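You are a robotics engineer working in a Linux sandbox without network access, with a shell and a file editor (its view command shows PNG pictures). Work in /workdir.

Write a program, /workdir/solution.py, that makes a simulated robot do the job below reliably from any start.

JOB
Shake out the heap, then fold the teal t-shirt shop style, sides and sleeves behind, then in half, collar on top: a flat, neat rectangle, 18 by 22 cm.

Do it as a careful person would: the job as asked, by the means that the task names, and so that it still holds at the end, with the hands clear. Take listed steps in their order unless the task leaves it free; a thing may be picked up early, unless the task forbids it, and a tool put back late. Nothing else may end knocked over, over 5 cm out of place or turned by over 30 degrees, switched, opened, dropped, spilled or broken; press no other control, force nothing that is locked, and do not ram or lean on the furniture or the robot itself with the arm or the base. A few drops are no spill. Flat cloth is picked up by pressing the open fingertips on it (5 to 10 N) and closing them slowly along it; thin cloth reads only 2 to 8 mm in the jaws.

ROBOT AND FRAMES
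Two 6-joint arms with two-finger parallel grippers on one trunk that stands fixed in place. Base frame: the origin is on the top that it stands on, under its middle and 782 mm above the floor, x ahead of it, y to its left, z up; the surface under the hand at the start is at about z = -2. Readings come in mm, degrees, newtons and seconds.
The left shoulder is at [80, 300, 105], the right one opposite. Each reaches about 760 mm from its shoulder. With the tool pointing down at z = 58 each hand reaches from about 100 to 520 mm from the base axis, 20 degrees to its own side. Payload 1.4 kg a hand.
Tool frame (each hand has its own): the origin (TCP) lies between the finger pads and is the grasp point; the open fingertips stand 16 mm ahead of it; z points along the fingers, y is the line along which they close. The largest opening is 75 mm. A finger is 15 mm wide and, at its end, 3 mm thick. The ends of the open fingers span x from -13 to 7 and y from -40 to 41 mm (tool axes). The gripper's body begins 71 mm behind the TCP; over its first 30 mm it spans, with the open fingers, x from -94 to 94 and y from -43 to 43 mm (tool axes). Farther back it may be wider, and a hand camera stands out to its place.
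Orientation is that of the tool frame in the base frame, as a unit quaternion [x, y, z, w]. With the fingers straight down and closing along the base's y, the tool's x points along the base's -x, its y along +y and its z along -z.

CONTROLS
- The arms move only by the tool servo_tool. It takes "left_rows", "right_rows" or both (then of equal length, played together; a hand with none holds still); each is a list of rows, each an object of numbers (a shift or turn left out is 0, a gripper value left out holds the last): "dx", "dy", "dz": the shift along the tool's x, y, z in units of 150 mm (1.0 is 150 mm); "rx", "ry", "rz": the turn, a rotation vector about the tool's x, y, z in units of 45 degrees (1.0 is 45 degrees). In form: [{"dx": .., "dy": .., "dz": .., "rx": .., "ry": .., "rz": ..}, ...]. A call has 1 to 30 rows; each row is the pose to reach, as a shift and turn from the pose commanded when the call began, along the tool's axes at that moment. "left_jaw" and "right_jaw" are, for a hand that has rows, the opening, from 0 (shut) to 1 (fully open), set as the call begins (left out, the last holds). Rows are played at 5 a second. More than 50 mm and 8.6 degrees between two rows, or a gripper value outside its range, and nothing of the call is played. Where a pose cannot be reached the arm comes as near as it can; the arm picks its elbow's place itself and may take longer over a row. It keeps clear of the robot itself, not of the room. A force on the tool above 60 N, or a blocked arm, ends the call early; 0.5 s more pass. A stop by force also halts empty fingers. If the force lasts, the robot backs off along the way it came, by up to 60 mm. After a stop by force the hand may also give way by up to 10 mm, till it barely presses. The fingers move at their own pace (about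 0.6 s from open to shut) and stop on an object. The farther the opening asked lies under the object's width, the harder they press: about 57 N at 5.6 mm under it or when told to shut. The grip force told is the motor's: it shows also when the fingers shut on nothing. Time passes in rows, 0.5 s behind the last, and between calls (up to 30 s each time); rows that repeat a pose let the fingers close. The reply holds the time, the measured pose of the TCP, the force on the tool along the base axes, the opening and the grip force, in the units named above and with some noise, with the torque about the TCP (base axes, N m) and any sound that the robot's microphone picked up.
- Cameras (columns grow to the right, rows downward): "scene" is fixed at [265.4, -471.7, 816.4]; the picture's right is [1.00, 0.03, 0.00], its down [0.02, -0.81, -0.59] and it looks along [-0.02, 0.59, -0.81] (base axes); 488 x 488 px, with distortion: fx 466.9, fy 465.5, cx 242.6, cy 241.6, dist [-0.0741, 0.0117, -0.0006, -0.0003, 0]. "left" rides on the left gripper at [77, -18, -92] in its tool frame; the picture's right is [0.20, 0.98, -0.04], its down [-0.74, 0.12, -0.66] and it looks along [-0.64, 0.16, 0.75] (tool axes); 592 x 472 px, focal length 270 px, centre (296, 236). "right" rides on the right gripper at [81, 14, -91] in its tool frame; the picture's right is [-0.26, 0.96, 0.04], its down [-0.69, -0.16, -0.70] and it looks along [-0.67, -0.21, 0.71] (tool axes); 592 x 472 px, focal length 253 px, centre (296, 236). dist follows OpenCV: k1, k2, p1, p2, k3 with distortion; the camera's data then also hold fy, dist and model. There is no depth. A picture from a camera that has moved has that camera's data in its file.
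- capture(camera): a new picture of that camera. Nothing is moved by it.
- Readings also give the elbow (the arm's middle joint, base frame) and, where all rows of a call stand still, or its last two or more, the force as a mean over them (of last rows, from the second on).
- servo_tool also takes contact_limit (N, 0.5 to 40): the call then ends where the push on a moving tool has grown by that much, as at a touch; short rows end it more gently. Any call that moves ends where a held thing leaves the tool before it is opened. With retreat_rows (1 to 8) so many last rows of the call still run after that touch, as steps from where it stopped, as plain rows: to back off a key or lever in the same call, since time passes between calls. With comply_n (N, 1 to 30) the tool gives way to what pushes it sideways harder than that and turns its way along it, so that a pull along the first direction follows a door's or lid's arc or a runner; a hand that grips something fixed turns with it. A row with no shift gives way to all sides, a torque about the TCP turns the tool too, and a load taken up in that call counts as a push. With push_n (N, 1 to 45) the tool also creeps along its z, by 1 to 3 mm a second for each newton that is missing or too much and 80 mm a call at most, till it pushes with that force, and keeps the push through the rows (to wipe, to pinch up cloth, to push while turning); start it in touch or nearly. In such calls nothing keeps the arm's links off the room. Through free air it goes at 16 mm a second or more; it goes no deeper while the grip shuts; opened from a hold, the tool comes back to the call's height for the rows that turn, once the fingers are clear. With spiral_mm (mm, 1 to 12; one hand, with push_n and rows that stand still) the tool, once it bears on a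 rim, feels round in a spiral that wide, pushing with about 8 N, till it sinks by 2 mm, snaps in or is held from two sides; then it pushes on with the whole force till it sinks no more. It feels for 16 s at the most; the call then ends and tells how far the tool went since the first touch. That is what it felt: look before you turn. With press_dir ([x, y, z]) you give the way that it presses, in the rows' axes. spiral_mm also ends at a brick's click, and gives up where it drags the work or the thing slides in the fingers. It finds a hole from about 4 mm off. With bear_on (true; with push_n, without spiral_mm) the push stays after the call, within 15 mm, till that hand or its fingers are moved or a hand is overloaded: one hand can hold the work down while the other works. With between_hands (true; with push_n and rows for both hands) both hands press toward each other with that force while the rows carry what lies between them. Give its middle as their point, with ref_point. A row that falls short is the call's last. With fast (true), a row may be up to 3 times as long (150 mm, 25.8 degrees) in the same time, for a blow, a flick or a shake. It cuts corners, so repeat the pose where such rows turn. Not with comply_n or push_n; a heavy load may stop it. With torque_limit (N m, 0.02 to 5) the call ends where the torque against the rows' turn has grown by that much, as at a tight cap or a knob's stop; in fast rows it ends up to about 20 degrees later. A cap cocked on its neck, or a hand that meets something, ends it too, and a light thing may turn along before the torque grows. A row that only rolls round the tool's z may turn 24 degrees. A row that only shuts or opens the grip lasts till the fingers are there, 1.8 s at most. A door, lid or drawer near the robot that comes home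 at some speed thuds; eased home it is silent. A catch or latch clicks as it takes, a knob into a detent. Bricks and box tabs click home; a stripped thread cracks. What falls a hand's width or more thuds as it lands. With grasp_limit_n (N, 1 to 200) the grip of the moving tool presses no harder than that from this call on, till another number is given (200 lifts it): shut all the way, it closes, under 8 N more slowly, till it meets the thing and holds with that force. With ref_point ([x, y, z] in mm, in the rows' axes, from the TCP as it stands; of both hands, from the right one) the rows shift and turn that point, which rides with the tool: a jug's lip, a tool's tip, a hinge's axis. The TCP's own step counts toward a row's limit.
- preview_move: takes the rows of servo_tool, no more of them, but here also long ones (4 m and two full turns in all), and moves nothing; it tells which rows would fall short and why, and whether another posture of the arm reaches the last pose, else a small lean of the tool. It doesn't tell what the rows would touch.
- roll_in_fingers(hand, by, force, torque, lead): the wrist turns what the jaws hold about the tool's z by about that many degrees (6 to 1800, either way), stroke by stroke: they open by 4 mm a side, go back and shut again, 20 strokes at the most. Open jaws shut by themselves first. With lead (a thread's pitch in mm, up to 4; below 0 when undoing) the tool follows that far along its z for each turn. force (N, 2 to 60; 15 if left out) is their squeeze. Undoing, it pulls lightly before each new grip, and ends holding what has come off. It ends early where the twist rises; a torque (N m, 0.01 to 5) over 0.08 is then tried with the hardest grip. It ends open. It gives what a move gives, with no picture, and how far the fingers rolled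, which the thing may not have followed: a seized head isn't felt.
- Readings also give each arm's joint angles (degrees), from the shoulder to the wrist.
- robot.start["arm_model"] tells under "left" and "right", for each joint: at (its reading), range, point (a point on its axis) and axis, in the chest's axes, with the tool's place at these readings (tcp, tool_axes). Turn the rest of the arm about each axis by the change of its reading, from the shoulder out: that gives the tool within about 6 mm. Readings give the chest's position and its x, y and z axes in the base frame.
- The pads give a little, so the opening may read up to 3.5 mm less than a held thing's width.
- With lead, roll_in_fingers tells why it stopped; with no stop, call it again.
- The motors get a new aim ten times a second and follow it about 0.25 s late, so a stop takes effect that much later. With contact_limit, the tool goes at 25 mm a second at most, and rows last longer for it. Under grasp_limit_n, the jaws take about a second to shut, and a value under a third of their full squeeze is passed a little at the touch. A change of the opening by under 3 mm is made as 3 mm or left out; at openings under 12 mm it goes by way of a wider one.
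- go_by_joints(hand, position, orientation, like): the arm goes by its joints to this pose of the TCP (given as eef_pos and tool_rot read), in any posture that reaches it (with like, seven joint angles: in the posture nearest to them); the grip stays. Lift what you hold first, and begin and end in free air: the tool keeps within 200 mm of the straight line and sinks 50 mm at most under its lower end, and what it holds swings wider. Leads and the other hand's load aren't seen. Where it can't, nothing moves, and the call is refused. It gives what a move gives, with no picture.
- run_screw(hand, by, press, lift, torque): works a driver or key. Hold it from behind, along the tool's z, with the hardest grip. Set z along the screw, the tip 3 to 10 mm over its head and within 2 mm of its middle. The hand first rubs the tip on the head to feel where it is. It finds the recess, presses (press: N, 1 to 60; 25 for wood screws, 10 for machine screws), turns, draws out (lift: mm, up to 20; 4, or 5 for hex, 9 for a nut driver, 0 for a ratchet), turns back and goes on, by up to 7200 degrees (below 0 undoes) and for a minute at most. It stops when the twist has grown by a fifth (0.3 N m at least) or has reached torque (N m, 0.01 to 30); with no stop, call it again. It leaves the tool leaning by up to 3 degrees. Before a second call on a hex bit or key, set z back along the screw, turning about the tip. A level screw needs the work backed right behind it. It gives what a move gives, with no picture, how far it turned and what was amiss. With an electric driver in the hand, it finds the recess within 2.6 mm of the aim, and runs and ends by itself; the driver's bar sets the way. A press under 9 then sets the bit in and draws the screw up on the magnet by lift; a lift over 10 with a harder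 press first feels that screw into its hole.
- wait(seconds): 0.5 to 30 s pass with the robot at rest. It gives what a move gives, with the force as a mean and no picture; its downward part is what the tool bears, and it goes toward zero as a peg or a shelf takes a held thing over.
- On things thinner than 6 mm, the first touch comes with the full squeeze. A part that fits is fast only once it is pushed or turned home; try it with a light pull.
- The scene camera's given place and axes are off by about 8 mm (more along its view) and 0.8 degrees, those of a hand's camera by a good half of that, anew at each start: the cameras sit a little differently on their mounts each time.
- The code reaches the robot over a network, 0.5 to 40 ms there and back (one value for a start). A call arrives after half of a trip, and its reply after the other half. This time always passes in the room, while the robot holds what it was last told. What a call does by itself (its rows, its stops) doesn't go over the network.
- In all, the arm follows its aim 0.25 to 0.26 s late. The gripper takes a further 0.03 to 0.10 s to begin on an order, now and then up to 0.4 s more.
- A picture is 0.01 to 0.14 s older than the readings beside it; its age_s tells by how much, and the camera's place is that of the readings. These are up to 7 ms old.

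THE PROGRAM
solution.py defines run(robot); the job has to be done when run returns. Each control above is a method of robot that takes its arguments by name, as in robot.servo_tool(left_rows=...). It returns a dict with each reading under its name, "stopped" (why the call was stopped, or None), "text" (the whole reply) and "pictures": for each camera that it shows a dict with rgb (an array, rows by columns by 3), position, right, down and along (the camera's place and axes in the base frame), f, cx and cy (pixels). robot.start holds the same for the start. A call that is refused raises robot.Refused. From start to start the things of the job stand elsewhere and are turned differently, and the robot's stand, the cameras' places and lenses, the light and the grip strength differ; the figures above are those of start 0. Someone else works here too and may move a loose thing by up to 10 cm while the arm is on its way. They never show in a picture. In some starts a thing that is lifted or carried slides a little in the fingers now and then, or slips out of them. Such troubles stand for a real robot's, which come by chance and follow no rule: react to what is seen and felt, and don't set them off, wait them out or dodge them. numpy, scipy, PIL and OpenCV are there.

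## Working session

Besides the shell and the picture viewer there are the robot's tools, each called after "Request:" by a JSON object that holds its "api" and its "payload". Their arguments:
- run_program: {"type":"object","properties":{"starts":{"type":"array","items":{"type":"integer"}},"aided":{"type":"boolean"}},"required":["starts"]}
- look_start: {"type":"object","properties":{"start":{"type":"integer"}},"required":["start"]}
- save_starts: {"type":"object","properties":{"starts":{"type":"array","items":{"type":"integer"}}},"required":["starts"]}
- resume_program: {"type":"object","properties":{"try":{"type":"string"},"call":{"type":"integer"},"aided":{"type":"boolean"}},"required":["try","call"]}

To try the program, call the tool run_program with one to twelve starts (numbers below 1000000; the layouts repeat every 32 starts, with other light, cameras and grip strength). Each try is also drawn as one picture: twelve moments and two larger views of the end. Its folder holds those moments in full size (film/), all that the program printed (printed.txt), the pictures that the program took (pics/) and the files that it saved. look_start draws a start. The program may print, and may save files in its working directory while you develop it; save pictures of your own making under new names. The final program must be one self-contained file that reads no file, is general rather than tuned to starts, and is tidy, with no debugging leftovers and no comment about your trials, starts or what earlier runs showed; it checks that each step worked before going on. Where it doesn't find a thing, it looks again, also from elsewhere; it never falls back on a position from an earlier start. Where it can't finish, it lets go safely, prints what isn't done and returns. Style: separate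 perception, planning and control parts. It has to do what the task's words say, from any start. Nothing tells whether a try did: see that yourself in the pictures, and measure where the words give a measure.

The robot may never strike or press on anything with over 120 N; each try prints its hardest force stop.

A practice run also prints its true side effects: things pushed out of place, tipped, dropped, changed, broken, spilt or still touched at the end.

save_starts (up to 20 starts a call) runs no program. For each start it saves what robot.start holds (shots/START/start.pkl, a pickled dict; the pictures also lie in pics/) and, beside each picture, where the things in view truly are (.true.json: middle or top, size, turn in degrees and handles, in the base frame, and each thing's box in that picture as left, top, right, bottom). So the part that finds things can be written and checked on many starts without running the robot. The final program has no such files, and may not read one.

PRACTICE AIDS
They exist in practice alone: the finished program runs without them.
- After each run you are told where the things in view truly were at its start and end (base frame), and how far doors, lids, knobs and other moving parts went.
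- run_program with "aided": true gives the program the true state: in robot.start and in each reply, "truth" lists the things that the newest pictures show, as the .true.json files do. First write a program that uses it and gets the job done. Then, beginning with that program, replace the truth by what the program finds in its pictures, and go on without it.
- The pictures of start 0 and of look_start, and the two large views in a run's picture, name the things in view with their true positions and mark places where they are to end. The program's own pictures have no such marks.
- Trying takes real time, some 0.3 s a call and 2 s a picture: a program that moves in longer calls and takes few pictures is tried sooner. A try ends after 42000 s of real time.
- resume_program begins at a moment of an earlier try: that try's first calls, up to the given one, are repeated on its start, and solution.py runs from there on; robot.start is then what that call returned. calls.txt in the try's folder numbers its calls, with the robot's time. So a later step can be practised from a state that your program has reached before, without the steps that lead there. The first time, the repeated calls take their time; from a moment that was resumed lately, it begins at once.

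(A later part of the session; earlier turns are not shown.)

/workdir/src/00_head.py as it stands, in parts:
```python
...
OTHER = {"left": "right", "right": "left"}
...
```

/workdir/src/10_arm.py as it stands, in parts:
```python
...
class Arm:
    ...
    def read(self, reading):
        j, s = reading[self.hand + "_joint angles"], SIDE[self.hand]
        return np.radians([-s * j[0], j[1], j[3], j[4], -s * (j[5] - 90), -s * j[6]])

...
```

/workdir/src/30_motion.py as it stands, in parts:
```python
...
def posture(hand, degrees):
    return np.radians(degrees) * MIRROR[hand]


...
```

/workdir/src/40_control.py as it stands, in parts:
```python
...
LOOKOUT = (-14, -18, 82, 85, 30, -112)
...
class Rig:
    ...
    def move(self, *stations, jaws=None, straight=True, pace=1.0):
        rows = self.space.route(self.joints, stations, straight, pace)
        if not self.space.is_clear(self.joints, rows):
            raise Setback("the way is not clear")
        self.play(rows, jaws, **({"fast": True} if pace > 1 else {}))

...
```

```bash
cd /workdir && ls && ls src dev runs && cat build.sh && wc -l src/* && cat src/00_head.py src/10_arm.py
```

```text
__pycache__
build.sh
dev
pics
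runs
shots
solution.py
src
start0
view
dev:
calib0.py
calib1.py
ctl0.py
exp1.py
fake.py
info.py
kin.py
lib.py
mont.py
probe1.py
probe2.py
probe3.py
probe4.py
sheet.py
t1.py
t2.py
t3.py
t4.py
t5.py
t6.py
t7.py
wrap.py

runs:
002_start1
004_start0
005_start2
005_start5
005_start7
005_start8
006_start5
006_start7
006_start8
007_start5
007_start7
007_start8
008_start0
008_start19
008_start30
008_start4
008_start5

src:
00_head.py
10_arm.py
20_camera.py
25_cloth.py
30_motion.py
40_control.py
#!/bin/bash
# usage: build.sh [extra file]  -> development build;  build.sh final -> tidy build
cd /workdir
if [ "$1" = final ]; then cat src/*.py > solution.py; else cat src/*.py "$@" dev/wrap.py > solution.py; fi
cat src/*.py > dev/lib.py
python3 -m py_compile solution.py
   23 src/00_head.py
  147 src/10_arm.py
  203 src/20_camera.py
   57 src/25_cloth.py
  118 src/30_motion.py
   90 src/40_control.py
  638 total
"""Shakes out a heaped t-shirt and folds it shop style with two arms.

Parts: geometry and arm model, perception, planning, control, and the job's steps.
Lengths are mm in the base frame and angles radians, unless a name says otherwise.
"""
import itertools

import cv2
import numpy as np
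from scipy import ndimage
from scipy.optimize import least_squares
from scipy.spatial.transform import Rotation

HANDS = ("left", "right")
SIDE = {"left": 1.0, "right": -1.0}
OTHER = {"left": "right", "right": "left"}
UP = np.array([0.0, 0.0, 1.0])


class Setback(Exception):
    """A step did not work; the shirt has to be looked at anew."""


# ======================================================================================================
# Geometry and arm model
# ======================================================================================================

def rx(a):
    c, s = np.cos(a), np.sin(a)
    return np.array([[1, 0, 0], [0, c, -s], [0, s, c]])


def ry(a):
    c, s = np.cos(a), np.sin(a)
    return np.array([[c, 0, s], [0, 1, 0], [-s, 0, c]])


def rz(a):
    c, s = np.cos(a), np.sin(a)
    return np.array([[c, -s, 0], [s, c, 0], [0, 0, 1]])


def norm(v):
    return np.linalg.norm(v, axis=-1)


def unit(v):
    v = np.asarray(v, float)
    return v / max(norm(v), 1e-9)


def across(v):
    """The plane vector a quarter turn to the left of v."""
    return np.array([-v[1], v[0]])


def heading(v):
    return np.arctan2(v[1], v[0])


def bearing(a):
    return np.array([np.cos(a), np.sin(a)])


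def turn_between(a, b):
    return np.arccos(np.clip((np.sum(a * b) - 1) / 2, -1, 1))


SHOULDER = np.array([20.0, 0.0, 105.0])
UPPER_ARM, FOREARM, FOREARM_BEND, WRIST_LINK = 264.0, 252.2, np.radians(13.76), 74.1
WRIST_TO_TCP = np.array([44.0, 0.0, 166.1])
JOINT_LOW = np.radians([-140.0, -80.0, 6.0, -86.0, -86.0, -115.0])
JOINT_HIGH = np.radians([140.0, 115.0, 170.0, 86.0, 86.0, 115.0])
JOINT_HOME = np.radians([0.0, 25.0, 72.0, 83.0, 0.0, 0.0])
MIRROR = {"left": np.ones(6), "right": np.array([-1.0, 1, 1, 1, -1, -1])}
FINGER_TIP = np.array([[-13.0, 0.0, 16.0], [7.0, 0.0, 16.0]])
JAW_SPAN = 75.0
# Spheres (x, y, z, radius) round the hand, in the tool frame, and round the wrist motor, in its link's frame.
HAND_BALLS = np.array([[-3, 0, 2, 16], [-15, 0, -28, 30], [-40, 0, -62, 48], [-44, 0, -88, 62],
                       [-44, 0, -130, 40], [-44, 0, -166, 45], [12, 0, -122, 22], [48, 0, -112, 24],
                       [86, 0, -102, 38]], float)
WRIST_BALLS = np.array([[-62, 0, 0, 52], [-45, 0, -45, 42]], float)
BALL_RADII = np.r_[HAND_BALLS[:, 3], WRIST_BALLS[:, 3], 60, 70, 62, 55, 50, 45, np.full(6, 40.0)]
CAMERA_BALL, FIRST_ARM_BALL = len(HAND_BALLS) - 1, len(HAND_BALLS) + len(WRIST_BALLS)


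class Arm:
    """Kinematics of one arm. Joint vectors are motor angles; `offset` is what the links truly differ by."""

    def __init__(self, hand, offset=np.zeros(6)):
        self.hand = hand
        self.base = np.array([60.0, 300.0 * SIDE[hand], 0.0])
        self.origin, self.offset = self.base, np.zeros(6)
        if offset.any():
            self.origin = self.base + self.pose(JOINT_HOME)[0] - self.pose(JOINT_HOME + offset)[0]
            self.offset = offset

    def read(self, reading):
        j, s = reading[self.hand + "_joint angles"], SIDE[self.hand]
        return np.radians([-s * j[0], j[1], j[3], j[4], -s * (j[5] - 90), -s * j[6]])

    def _chain(self, q):
        q = q + self.offset
        yaw = rz(q[0])
        shoulder = self.origin + yaw @ SHOULDER
        elbow = shoulder + yaw @ ry(q[1])[:, 2] * UPPER_ARM
        knuckle = elbow + yaw @ ry(q[1] + q[2] - FOREARM_BEND)[:, 2] * FOREARM
        link = yaw @ ry(q[1] + q[2] + q[3])
        return shoulder, elbow, knuckle, knuckle + link[:, 2] * WRIST_LINK, link, link @ rx(q[4]) @ rz(q[5])

    def pose(self, q):
        """Place and axes of the tool."""
        *_, wrist, _, axes = self._chain(q)
        return wrist + axes @ WRIST_TO_TCP, axes

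    def balls(self, q):
        """Centres of the spheres that cover the arm, in the order of BALL_RADII."""
        shoulder, elbow, knuckle, wrist, link, axes = self._chain(q)
        s = np.arange(6)[:, None] / 5
        return np.vstack([wrist + (WRIST_TO_TCP + HAND_BALLS[:, :3]) @ axes.T, wrist + WRIST_BALLS[:, :3] @ link.T,
                          elbow + s * (knuckle - elbow), shoulder + s * (elbow - shoulder)])

    def solve(self, place, axes):
        """Joints for a pose of the tool, or None."""
        wrist = place - axes @ WRIST_TO_TCP - self.origin
        yaw = heading(wrist)
        local = rz(-yaw) @ axes
        swing = -np.arcsin(np.clip(local[1, 2], -1, 1))
        pitch = (np.arctan2(local[0, 2], local[2, 2]) + 1.2) % (2 * np.pi) - 1.2
        roll = heading((ry(pitch) @ rx(swing)).T @ local[:, 0])
        out = np.hypot(wrist[0], wrist[1]) - SHOULDER[0] - WRIST_LINK * np.sin(pitch)
        rise = wrist[2] - SHOULDER[2] - WRIST_LINK * np.cos(pitch)
        pair = self._two_links(out, rise, FOREARM)
        if pair is None:
            return None
        lift, bend = pair[0], pair[1] + FOREARM_BEND
        return self._allowed(np.array([yaw, lift, bend, pitch - lift - bend, swing, roll]) - self.offset)

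    def solve_place(self, place, wrist_joints):
        """Joints that put the TCP at a place with the three wrist joints as given, or None."""
        flex, swing, roll = wrist_joints + self.offset[3:]
        beyond = ry(-FOREARM_BEND)[:, 2] * FOREARM + ry(flex) @ (UP * WRIST_LINK + rx(swing) @ rz(roll) @ WRIST_TO_TCP)
        aim = place - self.origin
        out = np.sqrt(max(aim[0] ** 2 + aim[1] ** 2 - beyond[1] ** 2, 1.0))
        pair = self._two_links(out - SHOULDER[0], aim[2] - SHOULDER[2], np.hypot(beyond[0], beyond[2]))
        if pair is None:
            return None
        yaw, bend = heading(aim) - np.arctan2(beyond[1], out), pair[1] - np.arctan2(beyond[0], beyond[2])
        return self._allowed(np.array([yaw, pair[0], bend, flex, swing, roll]) - self.offset)

    @staticmethod
    def _two_links(out, rise, second):
        c = (out ** 2 + rise ** 2 - UPPER_ARM ** 2 - second ** 2) / (2 * UPPER_ARM * second)
        if abs(c) > 0.985:
            return None
        bend = np.arccos(c)
        return np.arctan2(out, rise) - np.arctan2(second * np.sin(bend), UPPER_ARM + second * c), bend

    @staticmethod
    def _allowed(q):
        return q if np.all(q >= JOINT_LOW - 1e-6) and np.all(q <= JOINT_HIGH + 1e-6) else None


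NOMINAL = {hand: Arm(hand) for hand in HANDS}


def gap_between(balls_a, balls_b):
    return (norm(balls_a[:, None] - balls_b) - BALL_RADII[:, None] - BALL_RADII).min()
```

```bash
cd /workdir && cat src/20_camera.py src/25_cloth.py
```

```text
# ======================================================================================================
# Perception: cameras and their calibration on the table's grain
# ======================================================================================================

CELL, MAP_CORNER, MAP_SHAPE = 2.0, np.array([780.0, 560.0]), (410, 530)
MAP_X, MAP_Y = np.meshgrid(*(np.float32(c - CELL * np.arange(n)) for c, n in zip(MAP_CORNER, MAP_SHAPE)),
                           indexing="ij")
SPHERE = np.array([unit(np.array(c) - 1) for c in np.ndindex(3, 3, 3)])


def cell_to_xy(cells):
    return MAP_CORNER - CELL * np.asarray(cells, float)[..., ::-1]


def xy_to_cell(xy):
    return ((MAP_CORNER - np.asarray(xy, float)[..., :2]) / CELL)[..., ::-1]


def disc(radius):
    size = 2 * int(round(radius / CELL)) + 1
    return cv2.getStructuringElement(cv2.MORPH_ELLIPSE, (size, size))


def grow(mask, radius):
    """Dilates a map mask by so many mm; erodes it where the radius is below 0."""
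    return (cv2.dilate if radius > 0 else cv2.erode)(mask.astype(np.uint8), disc(abs(radius))) > 0


class View:
    """One picture with its camera's model and the pixels that the robot does not hide."""

    def __init__(self, camera, picture, reading):
        self.camera = camera
        self.rgb = np.ascontiguousarray(picture["rgb"])
        self.focal = np.array([picture["f"], picture.get("fy", picture["f"])])
        self.centre = np.array([picture["cx"], picture["cy"]])
        self.k1, self.k2 = picture.get("dist", (0.0, 0.0))[:2]
        axes = np.array([picture["right"], picture["down"], picture["along"]]).T
        self.given = np.array(picture["position"], float), Rotation.from_matrix(axes).as_matrix()
        self.place, self.axes = self.given
        self.joints = {hand: NOMINAL[hand].read(reading) for hand in HANDS}
        self.free = np.full(self.rgb.shape[:2], 255, np.uint8)
        for solid in self._robot_solids(reading):
            pixels, depth = self.project(solid)
            if np.sum(depth > 5) > 2:
                outline = cv2.convexHull(np.clip(pixels[depth > 5], -9000, 9000).astype(np.int32))
                cv2.fillConvexPoly(self.free, outline, 0)

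    def _robot_solids(self, reading):
        yield UP * 30 + 62 * SPHERE
        yield np.vstack([UP * z + 30 * SPHERE for z in (60, 300)])
        for hand, arm in NOMINAL.items():
            first = FIRST_ARM_BALL if hand == self.camera else 0
            for centre, radius in zip(arm.balls(self.joints[hand])[first:], BALL_RADII[first:]):
                yield centre + radius * SPHERE
            yield np.vstack([arm.base + UP * z + 45 * SPHERE for z in (30, 70)])
        if self.camera in HANDS:
            tcp, axes = NOMINAL[self.camera].pose(self.joints[self.camera])
            finger = np.array([(x, y, z) for xs, ys, z in (((-14, 11), (-5, 8), 20), ((-70, -10), (-5, 30), -46),
                                                           ((-70, -10), (-5, 30), -70)) for x in xs for y in ys], float)
            finger[:, 1] += reading[self.camera + "_width"] / 2
            body = np.array(list(itertools.product((-85, -8), (-55, 55), (-60, -125))))
            for solid in (finger, finger * [1, -1, 1], body):
                yield tcp + solid @ axes.T

    def project(self, points):
        local = (points - self.place) @ self.axes
        plain = local[..., :2] / np.maximum(local[..., 2:], 1)
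        if self.k1:
            r2 = np.minimum(np.sum(plain ** 2, -1, keepdims=True), 1.0)
            plain = plain * (1 + self.k1 * r2 + self.k2 * r2 ** 2)
        return plain * self.focal + self.centre, local[..., 2]

    def rays_to(self, xy, z):
        """Directions, in the camera's frame, toward points of a level plane."""
        return (np.c_[xy, np.full(len(xy), z)] - self.place) @ self.axes

    def on_plane(self, z):
        """The picture laid on the map at height z, and where it is seen."""
        pixels, depth = self.project(np.dstack([MAP_X, MAP_Y, np.full(MAP_SHAPE, z, np.float32)]))
        pixels[depth < 1] = -9
        flat = cv2.remap(np.dstack([self.rgb, self.free]), pixels.astype(np.float32), None, cv2.INTER_LINEAR)
        return flat[..., :3].astype(np.float32), flat[..., 3] > 250


def grain(view, z):
    """Contrast-normalised texture of the bare table in a view, and where it is valid."""
    rgb, seen = view.on_plane(z)
    bare = rgb[..., 2] < 0.95 * np.maximum(rgb[..., 0], 0.8 * rgb[..., 1])
    valid = grow(seen & bare & (np.abs(MAP_Y) < 440) & (MAP_X < 680), -4).astype(np.float32)

    def blur(image, sigma):
        return cv2.GaussianBlur(image * valid, (0, 0), sigma) / (cv2.GaussianBlur(valid, (0, 0), sigma) + 1e-4)

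    grey = np.log(rgb.mean(-1) + 10)
    detail = blur(grey, 0.7) - blur(grey, 3)
    return detail / np.sqrt(blur(detail ** 2, 3) + 1e-4) * valid, valid


def match_grain(first, second, reach, half=18):
    """Pairs of map places that show the same patch of table in two textures, or None."""
    (a, a_valid), (b, b_valid) = first, second
    b = np.pad(b, reach)
    pairs = []
    for i, j in itertools.product(*(range(half, n - half, 24) for n in MAP_SHAPE)):
        patch = np.s_[i - half:i + half + 1, j - half:j + half + 1]
        if a_valid[patch].mean() < 0.8 or b_valid[patch].mean() < 0.6:
            continue
        around = b[i - half:i + half + 1 + 2 * reach, j - half:j + half + 1 + 2 * reach]
        score = cv2.matchTemplate(around, a[patch], cv2.TM_CCORR) / (np.sum(a[patch] ** 2) + 1e-6)
        _, top, _, (u, v) = cv2.minMaxLoc(score)
        if top > 0.35 and 0 < u < 2 * reach and 0 < v < 2 * reach:
            du, dv = (0.5 * (lo - hi) / (lo - 2 * top + hi - 1e-9)
                      for lo, hi in ((score[v, u - 1], score[v, u + 1]), (score[v - 1, u], score[v + 1, u])))
            pairs.append(((j, i), (j + u + du - reach, i + v + dv - reach)))
    if len(pairs) < 10:
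        return None
    pairs = np.array(pairs, np.float32)
    fit, agree = cv2.findHomography(pairs[:, 0], pairs[:, 1], cv2.RANSAC, 1.2)
    if fit is None or agree.sum() < max(10, 0.3 * len(pairs)):
        return None
    return cell_to_xy(pairs[agree.ravel() > 0])


class Calibration:
    """Table height, joint offsets and camera mounts, adjusted till all views agree on the table's grain."""

    HAND_SPREAD = np.r_[np.radians([0.2, 0.2, 0.2, 2.5, 2, 2]), np.radians([0.3] * 3), [4.0] * 3]
    SCENE_SPREAD = np.r_[np.radians([0.5] * 3), 6, 6, 8]
    PLAY_SPREAD = np.radians([0.1, 0.1, 0.1, 0.3, 0.3, 0.3])
    SPREAD = np.r_[4.0, HAND_SPREAD, HAND_SPREAD, SCENE_SPREAD]
    SLOTS = {"left": np.arange(1, 13), "right": np.arange(13, 25), "scene": np.arange(25, 31)}
    TABLE_GUESS = -4.0

    def __init__(self):
        self.values = np.zeros(len(self.SPREAD))

    @property
    def table(self):
        return self.TABLE_GUESS + self.values[0]

    def arm(self, hand):
        return Arm(hand, self.values[self.SLOTS[hand]][:6])

    def correct(self, view):
        view.place, view.axes = self._camera(view, np.r_[self.values[self.SLOTS[view.camera]], np.zeros(6)])
        return view

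    def fit(self, views):
        """Adjusts the values; tells whether both hands' pictures could be tied together."""
        for reach in (36, 6):
            textures = [grain(self.correct(view), self.table) for view in views]
            links = []
            for i, j in itertools.combinations(range(len(views)), 2):
                pairs = match_grain(textures[i], textures[j], reach)
                if pairs is not None:
                    links.append([(k, views[k].rays_to(pairs[:, n], self.table)) for n, k in enumerate((i, j))])
            tied = [views[k].camera for link in links for k, _ in link]
            if min(tied.count(hand) for hand in HANDS) < 6:
                return False
            self._adjust(views, links)
        return True

    @staticmethod
    def _camera(view, x):
        place, axes = view.given
        if view.camera == "scene":
            return place + x[3:6], Rotation.from_rotvec(x[:3]).as_matrix() @ axes
        q = view.joints[view.camera]
        read_tcp, read_axes = NOMINAL[view.camera].pose(q)
        tcp, tool = Arm(view.camera, x[:6]).pose(q + x[12:])
        turn = tool @ read_axes.T
        return tcp + turn @ (place - read_tcp) + tool @ x[9:12], turn @ axes @ Rotation.from_rotvec(x[6:9]).as_matrix()

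    def _adjust(self, views, links, step=1e-3):
        def hit(camera, rays, z):
            way = rays @ camera[1].T
            return camera[0][:2] + way[:, :2] * (z - camera[0][2]) / way[:, 2:]

        shared = len(self.SPREAD)
        spread = np.r_[self.SPREAD, np.tile(self.PLAY_SPREAD, len(views))]
        slots = [np.r_[self.SLOTS[view.camera], shared + 6 * i + np.arange(6)] for i, view in enumerate(views)]
        x = np.zeros(len(spread))
        for tolerance in (30, 15, 6, 2, 2):
            z = self.TABLE_GUESS + x[0] * spread[0]
            cameras = [[self._camera(view, (x[k] + nudge) * spread[k]) for nudge in step * np.eye(len(k) + 1)[:, 1:]]
                       for view, k in zip(views, slots)]
            normal, slope = np.eye(len(x)), -x
            for link in links:
                jacobian, miss = np.zeros((len(link[0][1]), 2, len(x))), 0
                for sign, (i, rays) in zip((1, -1), link):
                    hits = np.array([hit(camera, rays, z) for camera in cameras[i]])
                    miss = miss + sign * hits[0]
                    jacobian[:, :, slots[i]] += sign * (hits[1:] - hits[0]).transpose(1, 2, 0) / step
                    jacobian[:, :, 0] += sign * (hit(cameras[i][0], rays, z + spread[0]) - hits[0])
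                weight = 0.25 / (1 + (norm(miss) / tolerance) ** 2)
                weighted = (jacobian * weight[:, None, None]).reshape(-1, len(x))
                normal += weighted.T @ jacobian.reshape(-1, len(x))
                slope = slope - weighted.T @ miss.ravel()
            x = x + np.linalg.solve(normal, slope)
        self.values = (x * spread)[:shared]


# ======================================================================================================
# Perception: the shirt on the table
# ======================================================================================================

def tints(rgb):
    """Logarithmic green-over-red and blue-over-green of a picture."""
    level = np.log(np.asarray(rgb, np.float32) + 8)
    return level[..., 1] - level[..., 0], level[..., 2] - level[..., 1]


def is_teal(rgb):
    green, blue = tints(rgb)
    return (green > 0.14) & (blue > -0.55 * green - 0.02) & (blue < 0.7 * green)


def largest_part(mask):
    count, labels, stats, _ = cv2.connectedComponentsWithStats(mask.astype(np.uint8))
    return labels == 1 + np.argmax(stats[1:, cv2.CC_STAT_AREA]) if count > 1 else np.zeros_like(mask, bool)


def outline_of(mask, spacing=4.0):
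    """The outer edge of a map mask as evenly spaced places, anticlockwise seen from above."""
    contours, _ = cv2.findContours(mask.astype(np.uint8), cv2.RETR_EXTERNAL, cv2.CHAIN_APPROX_NONE)
    edge = ndimage.gaussian_filter1d(cell_to_xy(max(contours, key=len)[:, 0]), 1.5, axis=0, mode="wrap")
    edge = np.vstack([edge, edge[:1]])
    way = np.r_[0, np.cumsum(norm(np.diff(edge, axis=0)))]
    at = np.linspace(0, way[-1], max(int(way[-1] / spacing), 8), endpoint=False)
    return np.c_[np.interp(at, way, edge[:, 0]), np.interp(at, way, edge[:, 1])]


def sample(image, xy):
    cells = np.round(xy_to_cell(xy)).astype(int)
    return image[np.clip(cells[..., 1], 0, MAP_SHAPE[0] - 1), np.clip(cells[..., 0], 0, MAP_SHAPE[1] - 1)]


class Cloth:
    """The shirt's footprint on the table, merged from several views."""

    def __init__(self, views, table):
        self.views = views
        self.layers = [view.on_plane(table + 4) for view in views]
        looks = sum(seen.astype(int) for _, seen in self.layers)
        votes = sum((is_teal(rgb) & seen).astype(int) for rgb, seen in self.layers)
        self.seen = looks > 0
        teal = grow(grow(votes > 0.6 * looks, -2), 2)
        self.mask = ndimage.binary_fill_holes(largest_part(grow(grow(teal, 4), -4)))
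        self.area = self.mask.sum() * CELL ** 2
        if self.area > 0:
            self.middle = np.array([MAP_X[self.mask].mean(), MAP_Y[self.mask].mean()], float)
            self.outline = outline_of(self.mask)

    def inward(self, xy, radius=45.0):
        """The direction from a place on the edge into the cloth."""
        near = self.mask & (np.hypot(MAP_X - xy[0], MAP_Y - xy[1]) < radius)
        return unit(np.array([MAP_X[near].mean(), MAP_Y[near].mean()]) - xy if near.any() else self.middle - xy)
```

```bash
cd /workdir && cat src/30_motion.py src/40_control.py
```

```text
# ======================================================================================================
# Planning: postures and paths
# ======================================================================================================

ARM_GAP = 25.0
ROW_SHIFT, ROW_TURN = 48.0, np.radians(8.3)


def tool_axes(facing, lean=0.0):
    """Fingers down with the camera looking toward the heading `facing`, then swung out that way by `lean`."""
    return rz(facing) @ ry(np.pi - lean)


def posture(hand, degrees):
    return np.radians(degrees) * MIRROR[hand]


class Space:
    """Knows where the arms may be, and finds postures and paths there."""

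    def __init__(self, calibration):
        self.arms = {hand: calibration.arm(hand) for hand in HANDS}
        self.table = calibration.table

    def margin(self, hand, q):
        """Least room between an arm and the table, the mast, its own foot and the room's sides."""
        arm = self.arms[hand]
        balls = arm.balls(q)
        ahead, radii = balls[:FIRST_ARM_BALL], BALL_RADII[:FIRST_ARM_BALL]
        foot = np.vstack([balls[-6:-2], arm.base + UP * 20, arm.base + UP * 60])
        low = balls[:, 2] - BALL_RADII < 300
        return min((ahead[2:, 2] - radii[2:]).min() - self.table + 8,
                   (norm(balls[:, :2]) - BALL_RADII - np.where(balls[:, 2] - BALL_RADII < 90, 55, 30)).min(),
                   (norm(ahead[:, None] - foot) - radii[:, None]).min() - 30,
                   470 - (np.abs(balls[low, 1]) + BALL_RADII[low]).max())

    def gap(self, joints):
        return gap_between(*(self.arms[hand].balls(joints[hand]) for hand in HANDS))

    def outward(self, hand, place):
        return heading(place[:2] - self.arms[hand].base[:2])

    def solve(self, hand, place, axes):
        q = self.arms[hand].solve(np.asarray(place, float), axes)
        return q if q is not None and self.margin(hand, q) > 0 else None

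    def nearest(self, hand, place, axes):
        """Joints for a place, with the tool pitched away from the wanted axes as little as the arm needs."""
        hinge = rz(self.outward(hand, place))
        for degrees in sorted(range(-60, 130, 3), key=abs):
            q = self.solve(hand, place, hinge @ ry(-np.radians(degrees)) @ hinge.T @ axes)
            if q is not None:
                return q
        raise Setback("a place is out of reach")

    def carry(self, hand, place, lean=0.0, roll=0.0):
        place = np.asarray(place, float)
        return self.nearest(hand, place, tool_axes(self.outward(hand, place), lean) @ rz(roll))

    def touching(self, xy, axes, height=0.0):
        """The TCP's place when the fingertips stand over xy, `height` above the table."""
        tips = FINGER_TIP @ axes.T
        return np.r_[xy - tips.mean(0)[:2], self.table + height - tips[:, 2].min()]

    def pinches(self, hand, xy, closing, slack=np.radians(30), lean=np.radians(10)):
        """Tool axes, best first with their costs, that pinch at xy with the jaws about along `closing`."""
        found = []
        for flip, twist in itertools.product((-1, 1), np.arange(-slack, slack + 1e-6, np.radians(15))):
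            facing = heading(closing) + flip * np.pi / 2 + twist
            for tilt in sorted(np.radians(np.arange(-30, 41, 5)), key=lambda a: abs(a - lean)):
                axes = tool_axes(facing, tilt)
                q = self.solve(hand, self.touching(xy, axes, -6), axes)
                if q is not None and self.solve(hand, self.touching(xy, axes, 25), axes) is not None:
                    found.append((abs(twist) + abs(tilt - lean) + 0.25 * q[5] ** 2, axes))
                    break
        return sorted(found, key=lambda item: item[0])

    def path(self, start, goal, straight=True, pace=1.0):
        """Rows of joints for both arms from start to goal; with `straight` the TCPs keep to lines."""
        def between(hand, s):
            q = start[hand] + s * (goal[hand] - start[hand])
            if straight and s < 1:
                a, b = ends[hand]
                on_line = self.arms[hand].solve_place(a + s * (b - a), q[3:])
                return q if on_line is None else on_line
            return q

        def strain(hand, rows):
            poses = [NOMINAL[hand].pose(q) for q in rows]
            return max(max(norm(b[0] - a[0]) / (ROW_SHIFT * pace), turn_between(a[1], b[1]) / (ROW_TURN * max(pace, 1)))
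                       for a, b in zip(poses, poses[1:]))

        ends = {hand: [self.arms[hand].pose(q[hand])[0] for q in (start, goal)] for hand in goal}
        count = 1
        while count < 200:
            rows = {hand: [between(hand, k / count) for k in range(1, count + 1)] for hand in goal}
            worst = max(strain(hand, [start[hand]] + rows[hand]) for hand in goal)
            if worst <= 1:
                return [{**start, **{hand: rows[hand][k] for hand in goal}} for k in range(count)]
            count = max(count + 1, int(count * worst))
        if straight:
            return self.path(start, goal, False, pace)
        raise Setback("no path was found")

    def is_clear(self, start, rows):
        """Whether rows keep their distances, or at least come no nearer than the start is."""
        least_gap = min(ARM_GAP, self.gap(start) - 3)
        least = {hand: min(0.0, self.margin(hand, start[hand])) - 6 for hand in HANDS}
        return all(self.gap(row) > least_gap and all(self.margin(hand, row[hand]) > least[hand] for hand in HANDS)
                   for row in rows)

    def route(self, start, stations, straight=True, pace=1.0):
        rows = []
        for goal in stations:
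            rows += self.path(rows[-1] if rows else start, goal, straight, pace)
        return rows


# ======================================================================================================
# Control
# ======================================================================================================

ROW_KEYS = ("dx", "dy", "dz", "rx", "ry", "rz")
LOOKOUT = (-14, -18, 82, 85, 30, -112)
SURVEY = ((-10, 10, 58, 85, 20, -112), (5, 0, 80, 85, 30, -85), (-15, -20, 105, 85, 0, -30))
PRESS = 5.0


class Rig:
    """Moves the arms and takes pictures; keeps track of what is commanded."""

    def __init__(self, robot):
        self.robot = robot
        self.reading = robot.start
        self.calibration = Calibration()
        self.space = Space(self.calibration)
        self.joints = {hand: NOMINAL[hand].read(self.reading) for hand in HANDS}
        self.jaws = {hand: 1.0 for hand in HANDS}

    def pose(self, hand):
        return self.space.arms[hand].pose(self.joints[hand])

    def place(self, hand):
        return self.pose(hand)[0]

    def width(self, hand):
        return self.reading[hand + "_width"]

    def lag(self, hand):
        """How far the tool rests off its command."""
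        return np.array(self.reading[hand + "_eef_pos"]) - NOMINAL[hand].pose(self.joints[hand])[0]

    def holds(self, hand):
        return self.jaws[hand] == 0 and self.width(hand) > 0.6

    def view(self, camera):
        picture = self.robot.capture(camera=camera)["pictures"][camera]
        return self.calibration.correct(View(camera, picture, self.reading))

    def jump(self, hand, q):
        """Goes to an absolute posture, which also fixes what is commanded."""
        place, axes = NOMINAL[hand].pose(q)
        self.reading = self.robot.go_by_joints(hand=hand, position=place.tolist(),
                                               orientation=Rotation.from_matrix(axes).as_quat().tolist())
        self.joints = {**self.joints, hand: q}

    def play(self, rows, jaws=None, **options):
        jaws = jaws or {}
        self.jaws.update(jaws)
        for first in range(0, len(rows), 30):
            batch, call = rows[first:first + 30], dict(options)
            moving = [hand for hand in HANDS if hand in jaws or any(row[hand] is not self.joints[hand] for row in batch)]
            for hand in moving or HANDS:
                origin, frame = NOMINAL[hand].pose(self.joints[hand])
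                steps = [np.r_[frame.T @ (place - origin) / 150, Rotation.from_matrix(frame.T @ axes).as_rotvec(True) / 45]
                         for place, axes in (NOMINAL[hand].pose(row[hand]) for row in batch)]
                call[hand + "_rows"] = [dict(zip(ROW_KEYS, np.round(step, 6).tolist())) for step in steps]
                if hand in jaws:
                    call[hand + "_jaw"] = jaws[hand]
            self.reading = self.robot.servo_tool(**call)
            self.joints = dict(batch[-1])
            if self.reading["stopped"] or "out of reach" in self.reading["text"]:
                self.joints.update({hand: NOMINAL[hand].read(self.reading) for hand in moving})
                raise Setback("a move ended early")

    def move(self, *stations, jaws=None, straight=True, pace=1.0):
        rows = self.space.route(self.joints, stations, straight, pace)
        if not self.space.is_clear(self.joints, rows):
            raise Setback("the way is not clear")
        self.play(rows, jaws, **({"fast": True} if pace > 1 else {}))

    def set_jaws(self, jaws):
        self.play([self.joints], jaws)

    def calibrate(self):
        views = []
        for hand in HANDS:
            self.jump(hand, posture(hand, SURVEY[-1]))
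        for degrees in SURVEY[::-1] + (LOOKOUT,):
            self.move({hand: posture(hand, degrees) for hand in HANDS}, jaws=dict.fromkeys(HANDS, 0.0), straight=False)
            views += [self.view(hand) for hand in HANDS]
        views.append(self.view("scene"))
        if not self.calibration.fit(views):
            raise Setback("the cameras could not be calibrated")
        self.space = Space(self.calibration)
        return [self.calibration.correct(view) for view in views]
```

```bash
cd /workdir && cat dev/wrap.py dev/exp1.py dev/fake.py dev/t7.py dev/mont.py
```

```text
# ---------------- development wrapper ----------------
import time as _time, pickle as _pickle, builtins as _b, traceback as _tb
np.set_printoptions(precision=1, suppress=True, linewidth=200)
cv2.setNumThreads(1)
_STATE = dict(n=0, truth=None, t0=_time.time())
def print(*a):
    with open('log.txt', 'a') as f: _b.print(*a, file=f)
def truth():
    return _STATE['truth']
class _Logged:
    def __init__(s, robot):
        s.robot = robot; s.start = robot.start; s.Refused = robot.Refused; s.last = robot.start
        if 'left_eef_pos' not in s.start: s.start = s.wait(seconds=0.5)
        s.note(s.start)
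    def note(s, r):
        t = [t for t in (r.get('truth') or []) if 'shirt' in t['name']]
        if t: _STATE['truth'] = t[0]
        return t[0] if t else None
    def __getattr__(s, name):
        def call(**k):
            _STATE['n'] += 1; n = _STATE['n']
            r = getattr(s.robot, name)(**k); t = s.note(r)
            if name == 'capture':
                pic = dict(r['pictures'][k['camera']]); pic['rgb'] = cv2.imencode('.png', pic['rgb'])[1]
                _pickle.dump(dict(cam=k['camera'], pic=pic, read={a: b for a, b in s.last.items() if a not in ('pictures', 'truth')}, truth=t), open('cap%03d.pkl' % n, 'wb'))
            elif 'left_eef_pos' in r:
                s.last = r
                f = lambda v: '[' + ' '.join('%.0f' % x for x in v) + ']'
                print('  #%d t%.1f w%.0f' % (n, r['t'], _time.time() - _STATE['t0']), *['%s%s F%s w%.1f' % (h[0], f(r[h + '_eef_pos']), f(r[h + '_wrist_force']), r[h + '_width']) for h in HANDS],
                      ('| ' + ''.join(map(f, t['own_corners'] + [t['neck']])) + ' %.2f %.0f' % (t['lies_open'], t['top_z'])) if t else '')
                extra = [l for l in r['text'].split('\n') if not l.startswith(('left_', 'right_', 't:', 'chest', 'stops so')) and 'joints allow' not in l]
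                if extra: print('     !', *extra)
            return r
        return call
_fit = Calibration.fit
def _fit2(self, views):
    ok = _fit(self, views); np.save('cal.npy', self.values); print('calibrated', ok, 'table %.1f' % self.table, np.degrees(self.values[1:7]), np.degrees(self.values[13:19])); return ok
Calibration.fit = _fit2
_run = run
def run(robot):
    try: _run(_Logged(robot))
    except Exception:
        print(_tb.format_exc()); _b.print(_tb.format_exc()[-300:])
def pinch(rig, hand, xy, closing, slack=30, opening=50, high=70):
    S = rig.space
    opts = S.pinches(hand, xy, closing, np.radians(slack))
    axes = opts[0][1]
    q = lambda h: {hand: S.nearest(hand, S.touching(xy, axes, h), axes)}
    rig.move(q(high), jaws={hand: opening / 75}, straight=False, pace=2)
    rig.move(q(15), q(2), q(-PRESS))
    print('pinch', hand, xy, 'cost %.2f' % opts[0][0], 'lag', rig.lag(hand))
    rig.view(hand)
    rig.set_jaws({hand: 0.0})
    print('width', rig.width(hand))
    return q(40)
def lay(rig, hand, first, shake=False):
    S = rig.space; s = SIDE[hand]
    c = lambda x, y, z, lean=0: {hand: S.carry(hand, [x, y, z], np.radians(lean))}
    rig.move(first, c(300, 100 * s, 330), c(280, -110 * s, 520), c(280, -150 * s, 420), c(280, 20 * s, 200), c(280, 200 * s, 70, 15), c(280, 250 * s, 60, 15))
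def run(robot):
    rig = Rig(robot)
    cloth = Cloth(rig.calibrate(), rig.space.table); S = rig.space
    o = cloth.outline; ok = (o[:, 1] < 410) & (norm(o - [60, 300]) > 170)
    tip = o[np.argmax(norm(o - cloth.middle) * ok)]; inw = cloth.inward(tip)
    lay(rig, 'left', pinch(rig, 'left', tip + 12 * inw, across(inw), 90, 40, 110))
    for hand in ('right', 'left'):
        cloth = Cloth([rig.view(hand)], S.table); s = SIDE[hand]
        rig.move({hand: posture(hand, (5, -18, 85, 85, 5, -100))}, straight=False, pace=2)
        cloth = Cloth(cloth.views + [rig.view(hand)], S.table)
        o = cloth.outline; tip = o[np.argmax(norm(o - rig.place(OTHER[hand])[:2]))]; inw = cloth.inward(tip)
        up = pinch(rig, hand, tip + 14 * inw, across(inw), 60, 50)
        if hand == 'right':
            rig.set_jaws({'left': 0.7})
            rig.move({'left': S.carry('left', [280, 300, 180])}, {'left': posture('left', (25, -25, 90, 85, 30, -100))}, straight=False, pace=2)
            lay(rig, hand, up)
            rig.move({'left': posture('left', LOOKOUT)}, straight=False, pace=2, jaws={'left': 0.0})
    both = lambda x, z, w, lean=0: {h: S.nearest(h, np.array([x, 30 + SIDE[h] * w / 2, z]), tool_axes(-SIDE[h] * 1.2, np.radians(30))) for h in HANDS}
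    d = norm(rig.place('left') - rig.place('right'))
    rig.move(up, both(300, 380, d - 20))
    for w in np.arange(d, 620, 20):
        rig.move(both(300, 380, w))
        pull = rig.lag('right')[1] - rig.lag('left')[1]
        print('stretch', w, 'pull %.1f' % pull)
        if pull > 10: break
    rig.view('scene')
    w -= pull + 10
    rig.move(both(480, 300, w), both(420, 200, w), both(250, 60, w), both(220, 45, w))
    rig.set_jaws(dict.fromkeys(HANDS, 0.7))
    rig.move(both(220, 160, w + 40), {h: posture(h, LOOKOUT) for h in HANDS}, straight=False, pace=2)
    rig.set_jaws(dict.fromkeys(HANDS, 0.0))
    for c in ('left', 'right', 'scene'): rig.view(c)
"""Kinematic stand-in for the robot, to catch planning errors without a try."""
import sys,pickle; sys.path.insert(0,'/workdir'); import numpy as np
import solution as L
from scipy.spatial.transform import Rotation
L.print=print
class Fake:
    class Refused(Exception): pass
    def __init__(s):
        s.q={h:L.JOINT_HOME.copy() for h in L.HANDS}; s.w={h:75. for h in L.HANDS}; s.t=0; s.start=s.read()
    def read(s):
        r=dict(stopped=None,text='',t=s.t)
        for h in L.HANDS:
            d=np.degrees(s.q[h]); g=L.SIDE[h]; r[h+'_joint angles']=[-g*d[0],d[1],0,d[2],d[3],90-g*d[4],-g*d[5]]
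            r[h+'_eef_pos']=L.NOMINAL[h].pose(s.q[h])[0]; r[h+'_width']=s.w[h]; r[h+'_wrist_force']=np.zeros(3)
        return r
    def go_by_joints(s,hand,position,orientation):
        s.q[hand]=L.NOMINAL[hand].solve(np.array(position),Rotation.from_quat(orientation).as_matrix()); return s.read()
    def wait(s,seconds): s.t+=seconds; return s.read()
    def servo_tool(s,**k):
        for h in L.HANDS:
            if h+'_rows' in k:
                p,R=L.NOMINAL[h].pose(s.q[h]); v=np.array([k[h+'_rows'][-1][a] for a in L.ROW_KEYS]); n=len(k[h+'_rows'])
                lo,hi=L.JOINT_LOW,L.JOINT_HIGH; L.JOINT_LOW=lo-.01; L.JOINT_HIGH=hi+.01
                s.q[h]=L.NOMINAL[h].solve(p+R@v[:3]*150,R@Rotation.from_rotvec(v[3:]*45,degrees=True).as_matrix()); L.JOINT_LOW,L.JOINT_HIGH=lo,hi
                if h+'_jaw' in k: s.w[h]=max(3,75*k[h+'_jaw'])
        s.t+=n/5+.5; r=s.read(); print('  t%.1f'%s.t,n,*[(r[h+'_eef_pos'].round(),np.degrees(s.q[h]).round()) for h in L.HANDS if h+'_rows' in k]); return r
np.set_printoptions(override_repr=lambda a: str(a))
from fake import *
import glob
ds=[pickle.load(open(f'runs/008_start5/cap{k:03d}.pkl','rb')) for k in (14,15,10,11,6,7,1,2,3)]
V=[L.View(d['cam'],d['pic'],d['read']) for d in ds]
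L.Rig.view=lambda s,c: V.pop(0) if V else None
C=L.Cloth; n=[0]
class FC(C):
    def __init__(s,v,t):
        n[0]+=1
        if n[0]==1: return C.__init__(s,v,t)
        s.views=[]; s.mask=(abs(L.MAP_X-290)<50)&(abs(L.MAP_Y)<170); s.middle=np.array([290,0]); s.outline=L.outline_of(s.mask)
L.Cloth=FC
import time; t=time.time()
L._run(Fake()); print(time.time()-t)
import sys,cv2,numpy as np,glob,os
def mont(files,out,cols=3,w=592,h=472):
    ims=[]
    for f in files:
        im=cv2.imread(f); s=min(w/im.shape[1],h/im.shape[0]); im=cv2.resize(im,None,fx=s,fy=s,interpolation=cv2.INTER_AREA if s<1 else cv2.INTER_CUBIC)[:h,:w]
        c=np.zeros((h,w,3),np.uint8); c[:im.shape[0],:im.shape[1]]=im
        parts=f.split('/'); lab=(parts[1].split('_',1)[-1][5:]+' ' if parts[0]=='runs' else '')+os.path.basename(f)[:-4]
        cv2.putText(c,lab,(4,14),0,0.5,(0,0,0),3);cv2.putText(c,lab,(4,14),0,0.5,(255,255,255),1); ims.append(c)
    while len(ims)%cols: ims.append(np.zeros((h,w,3),np.uint8))
    cv2.imwrite(out,np.vstack([np.hstack(ims[i:i+cols]) for i in range(0,len(ims),cols)]))
if __name__=='__main__':
    cols=int(sys.argv[1]); w=int(sys.argv[2]); h=int(sys.argv[3])
    mont(sys.argv[4:],'view/m.jpg',cols,w,h)
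```

```bash
cd /workdir && python3 - <<'E'
s=open('dev/exp1.py').read()
s=s.replace("""    rig.move(first, c(300, 100 * s, 330), c(280, -110 * s, 520), c(280, -150 * s, 420), c(280, 20 * s, 200), c(280, 200 * s, 70, 15), c(280, 250 * s, 60, 15))
""","""    o = OTHER[hand]
    rig.move({o: posture(o, (25, -25, 90, 85, 30, -100))}, straight=False, pace=2)
    rig.move(first, c(300, 100 * s, 330), c(280, -110 * s, 520), c(280, -150 * s, 420), c(280, 20 * s, 200), c(280, 200 * s, 70, 15), c(280, 250 * s, 60, 15))
    rig.move({o: posture(o, LOOKOUT)}, straight=False, pace=2, jaws={o: 0.0})
""")
s=s.replace("""            rig.move({'left': posture('left', LOOKOUT)}, straight=False, pace=2, jaws={'left': 0.0})
""","")
open('dev/exp1.py','w').write(s)
E
./build.sh dev/exp1.py && cd /workdir && PYTHONPATH=dev python3 dev/t7.py 2>&1 | tail -40
```

```text
Traceback (most recent call last):
  File "/workdir/dev/t7.py", line 1, in <module>
    from fake import *
  File "/workdir/dev/fake.py", line 3, in <module>
    import solution as L
  File "/workdir/solution.py", line 8, in <module>
    import cv2
ModuleNotFoundError: No module named 'cv2'
```

```bash
cd /workdir && python3 dev/t7.py 2>&1 | tail -40; rm -f log.txt cal.npy
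```

```text
  t42.2 4 ([319. 146.  11.], [-28.   9. 121.  45. -10. -77.])
pinch left [324.1 157.2] cost 0.45 lag [ 0. -0.  0.]
  t42.9 1 ([319. 146.  11.], [-28.   9. 121.  45. -10. -77.])
width 3
  t47.2 19 ([297. 223. 392.], [ -5. -18.  66.  83.  32.  58.]) ([ 309. -168.  366.], [ 21. -10.  63.  82. -22. -41.])
  t47.9 1 ([297. 233. 392.], [ -2. -18.  65.  85.  33.  61.]) ([ 309. -178.  366.], [ 18. -10.  63.  83. -23. -44.])
stretch 408.13075735080247 pull 0.0
  t48.6 1 ([297. 244. 392.], [  2. -20.  69.  83.  35.  64.]) ([ 308. -187.  366.], [ 16. -10.  63.  85. -24. -46.])
stretch 428.13075735080247 pull 0.0
  t49.3 1 ([297. 254. 392.], [  5. -20.  68.  85.  36.  68.]) ([ 308. -197.  365.], [ 13. -14.  68.  81. -26. -48.])
stretch 448.13075735080247 pull 0.0
  t50.0 1 ([296. 265. 392.], [  9. -22.  71.  83.  39.  71.]) ([ 308. -206.  365.], [ 11. -14.  67.  83. -27. -50.])
stretch 468.13075735080247 pull 0.0
  t50.7 1 ([296. 275. 392.], [ 12. -21.  70.  85.  39.  75.]) ([ 307. -216.  365.], [  9. -14.  67.  85. -28. -53.])
stretch 488.13075735080247 pull 0.0
  t51.4 1 ([296. 286. 392.], [ 16. -23.  73.  84.  41.  79.]) ([ 307. -225.  365.], [  6. -17.  71.  82. -29. -55.])
stretch 508.13075735080247 pull 0.0
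  t52.1 1 ([296. 296. 392.], [ 19. -22.  71.  86.  42.  82.]) ([ 307. -235.  365.], [  3. -17.  70.  83. -30. -58.])
stretch 528.1307573508025 pull 0.0
  t52.8 1 ([295. 307. 392.], [ 22. -24.  74.  84.  44.  86.]) ([ 306. -245.  365.], [  1. -16.  69.  85. -31. -61.])
stretch 548.1307573508025 pull 0.0
  t53.5 1 ([294. 317. 392.], [ 26. -26.  77.  82.  46.  90.]) ([ 307. -254.  365.], [ -2. -19.  73.  82. -32. -64.])
stretch 568.1307573508025 pull 0.0
  t54.2 1 ([294. 328. 392.], [ 29. -25.  75.  84.  46.  93.]) ([ 306. -263.  365.], [ -5. -19.  72.  84. -33. -66.])
stretch 588.1307573508025 pull 0.0
  t54.9 1 ([294. 338. 392.], [ 32. -27.  78.  82.  47.  96.]) ([ 307. -273.  364.], [ -8. -21.  75.  82. -34. -69.])
stretch 608.1307573508025 pull 0.0
Traceback (most recent call last):
  File "/workdir/dev/t7.py", line 14, in <module>
    L._run(Fake()); print(time.time()-t)
    ~~~~~~^^^^^^^^
  File "/workdir/solution.py", line 684, in run
    rig.move(both(480, 300, w), both(420, 200, w), both(250, 60, w), both(220, 45, w))
             ~~~~^^^^^^^^^^^^^
  File "/workdir/solution.py", line 674, in <lambda>
    both = lambda x, z, w, lean=0: {h: S.nearest(h, np.array([x, 30 + SIDE[h] * w / 2, z]), tool_axes(-SIDE[h] * 1.2, np.radians(30))) for h in HANDS}
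                                       ~~~~~~~~~^^^^^^^^^^^^^^^^^^^^^^^^^^^^^^^^^^^^^^^^^^^^^^^^^^^^^^^^^^^^^^^^^^^^^^^^^^^^^^^^^^^^^^
  File "/workdir/solution.py", line 484, in nearest
    raise Setback("a place is out of reach")
solution.Setback: a place is out of reach
```

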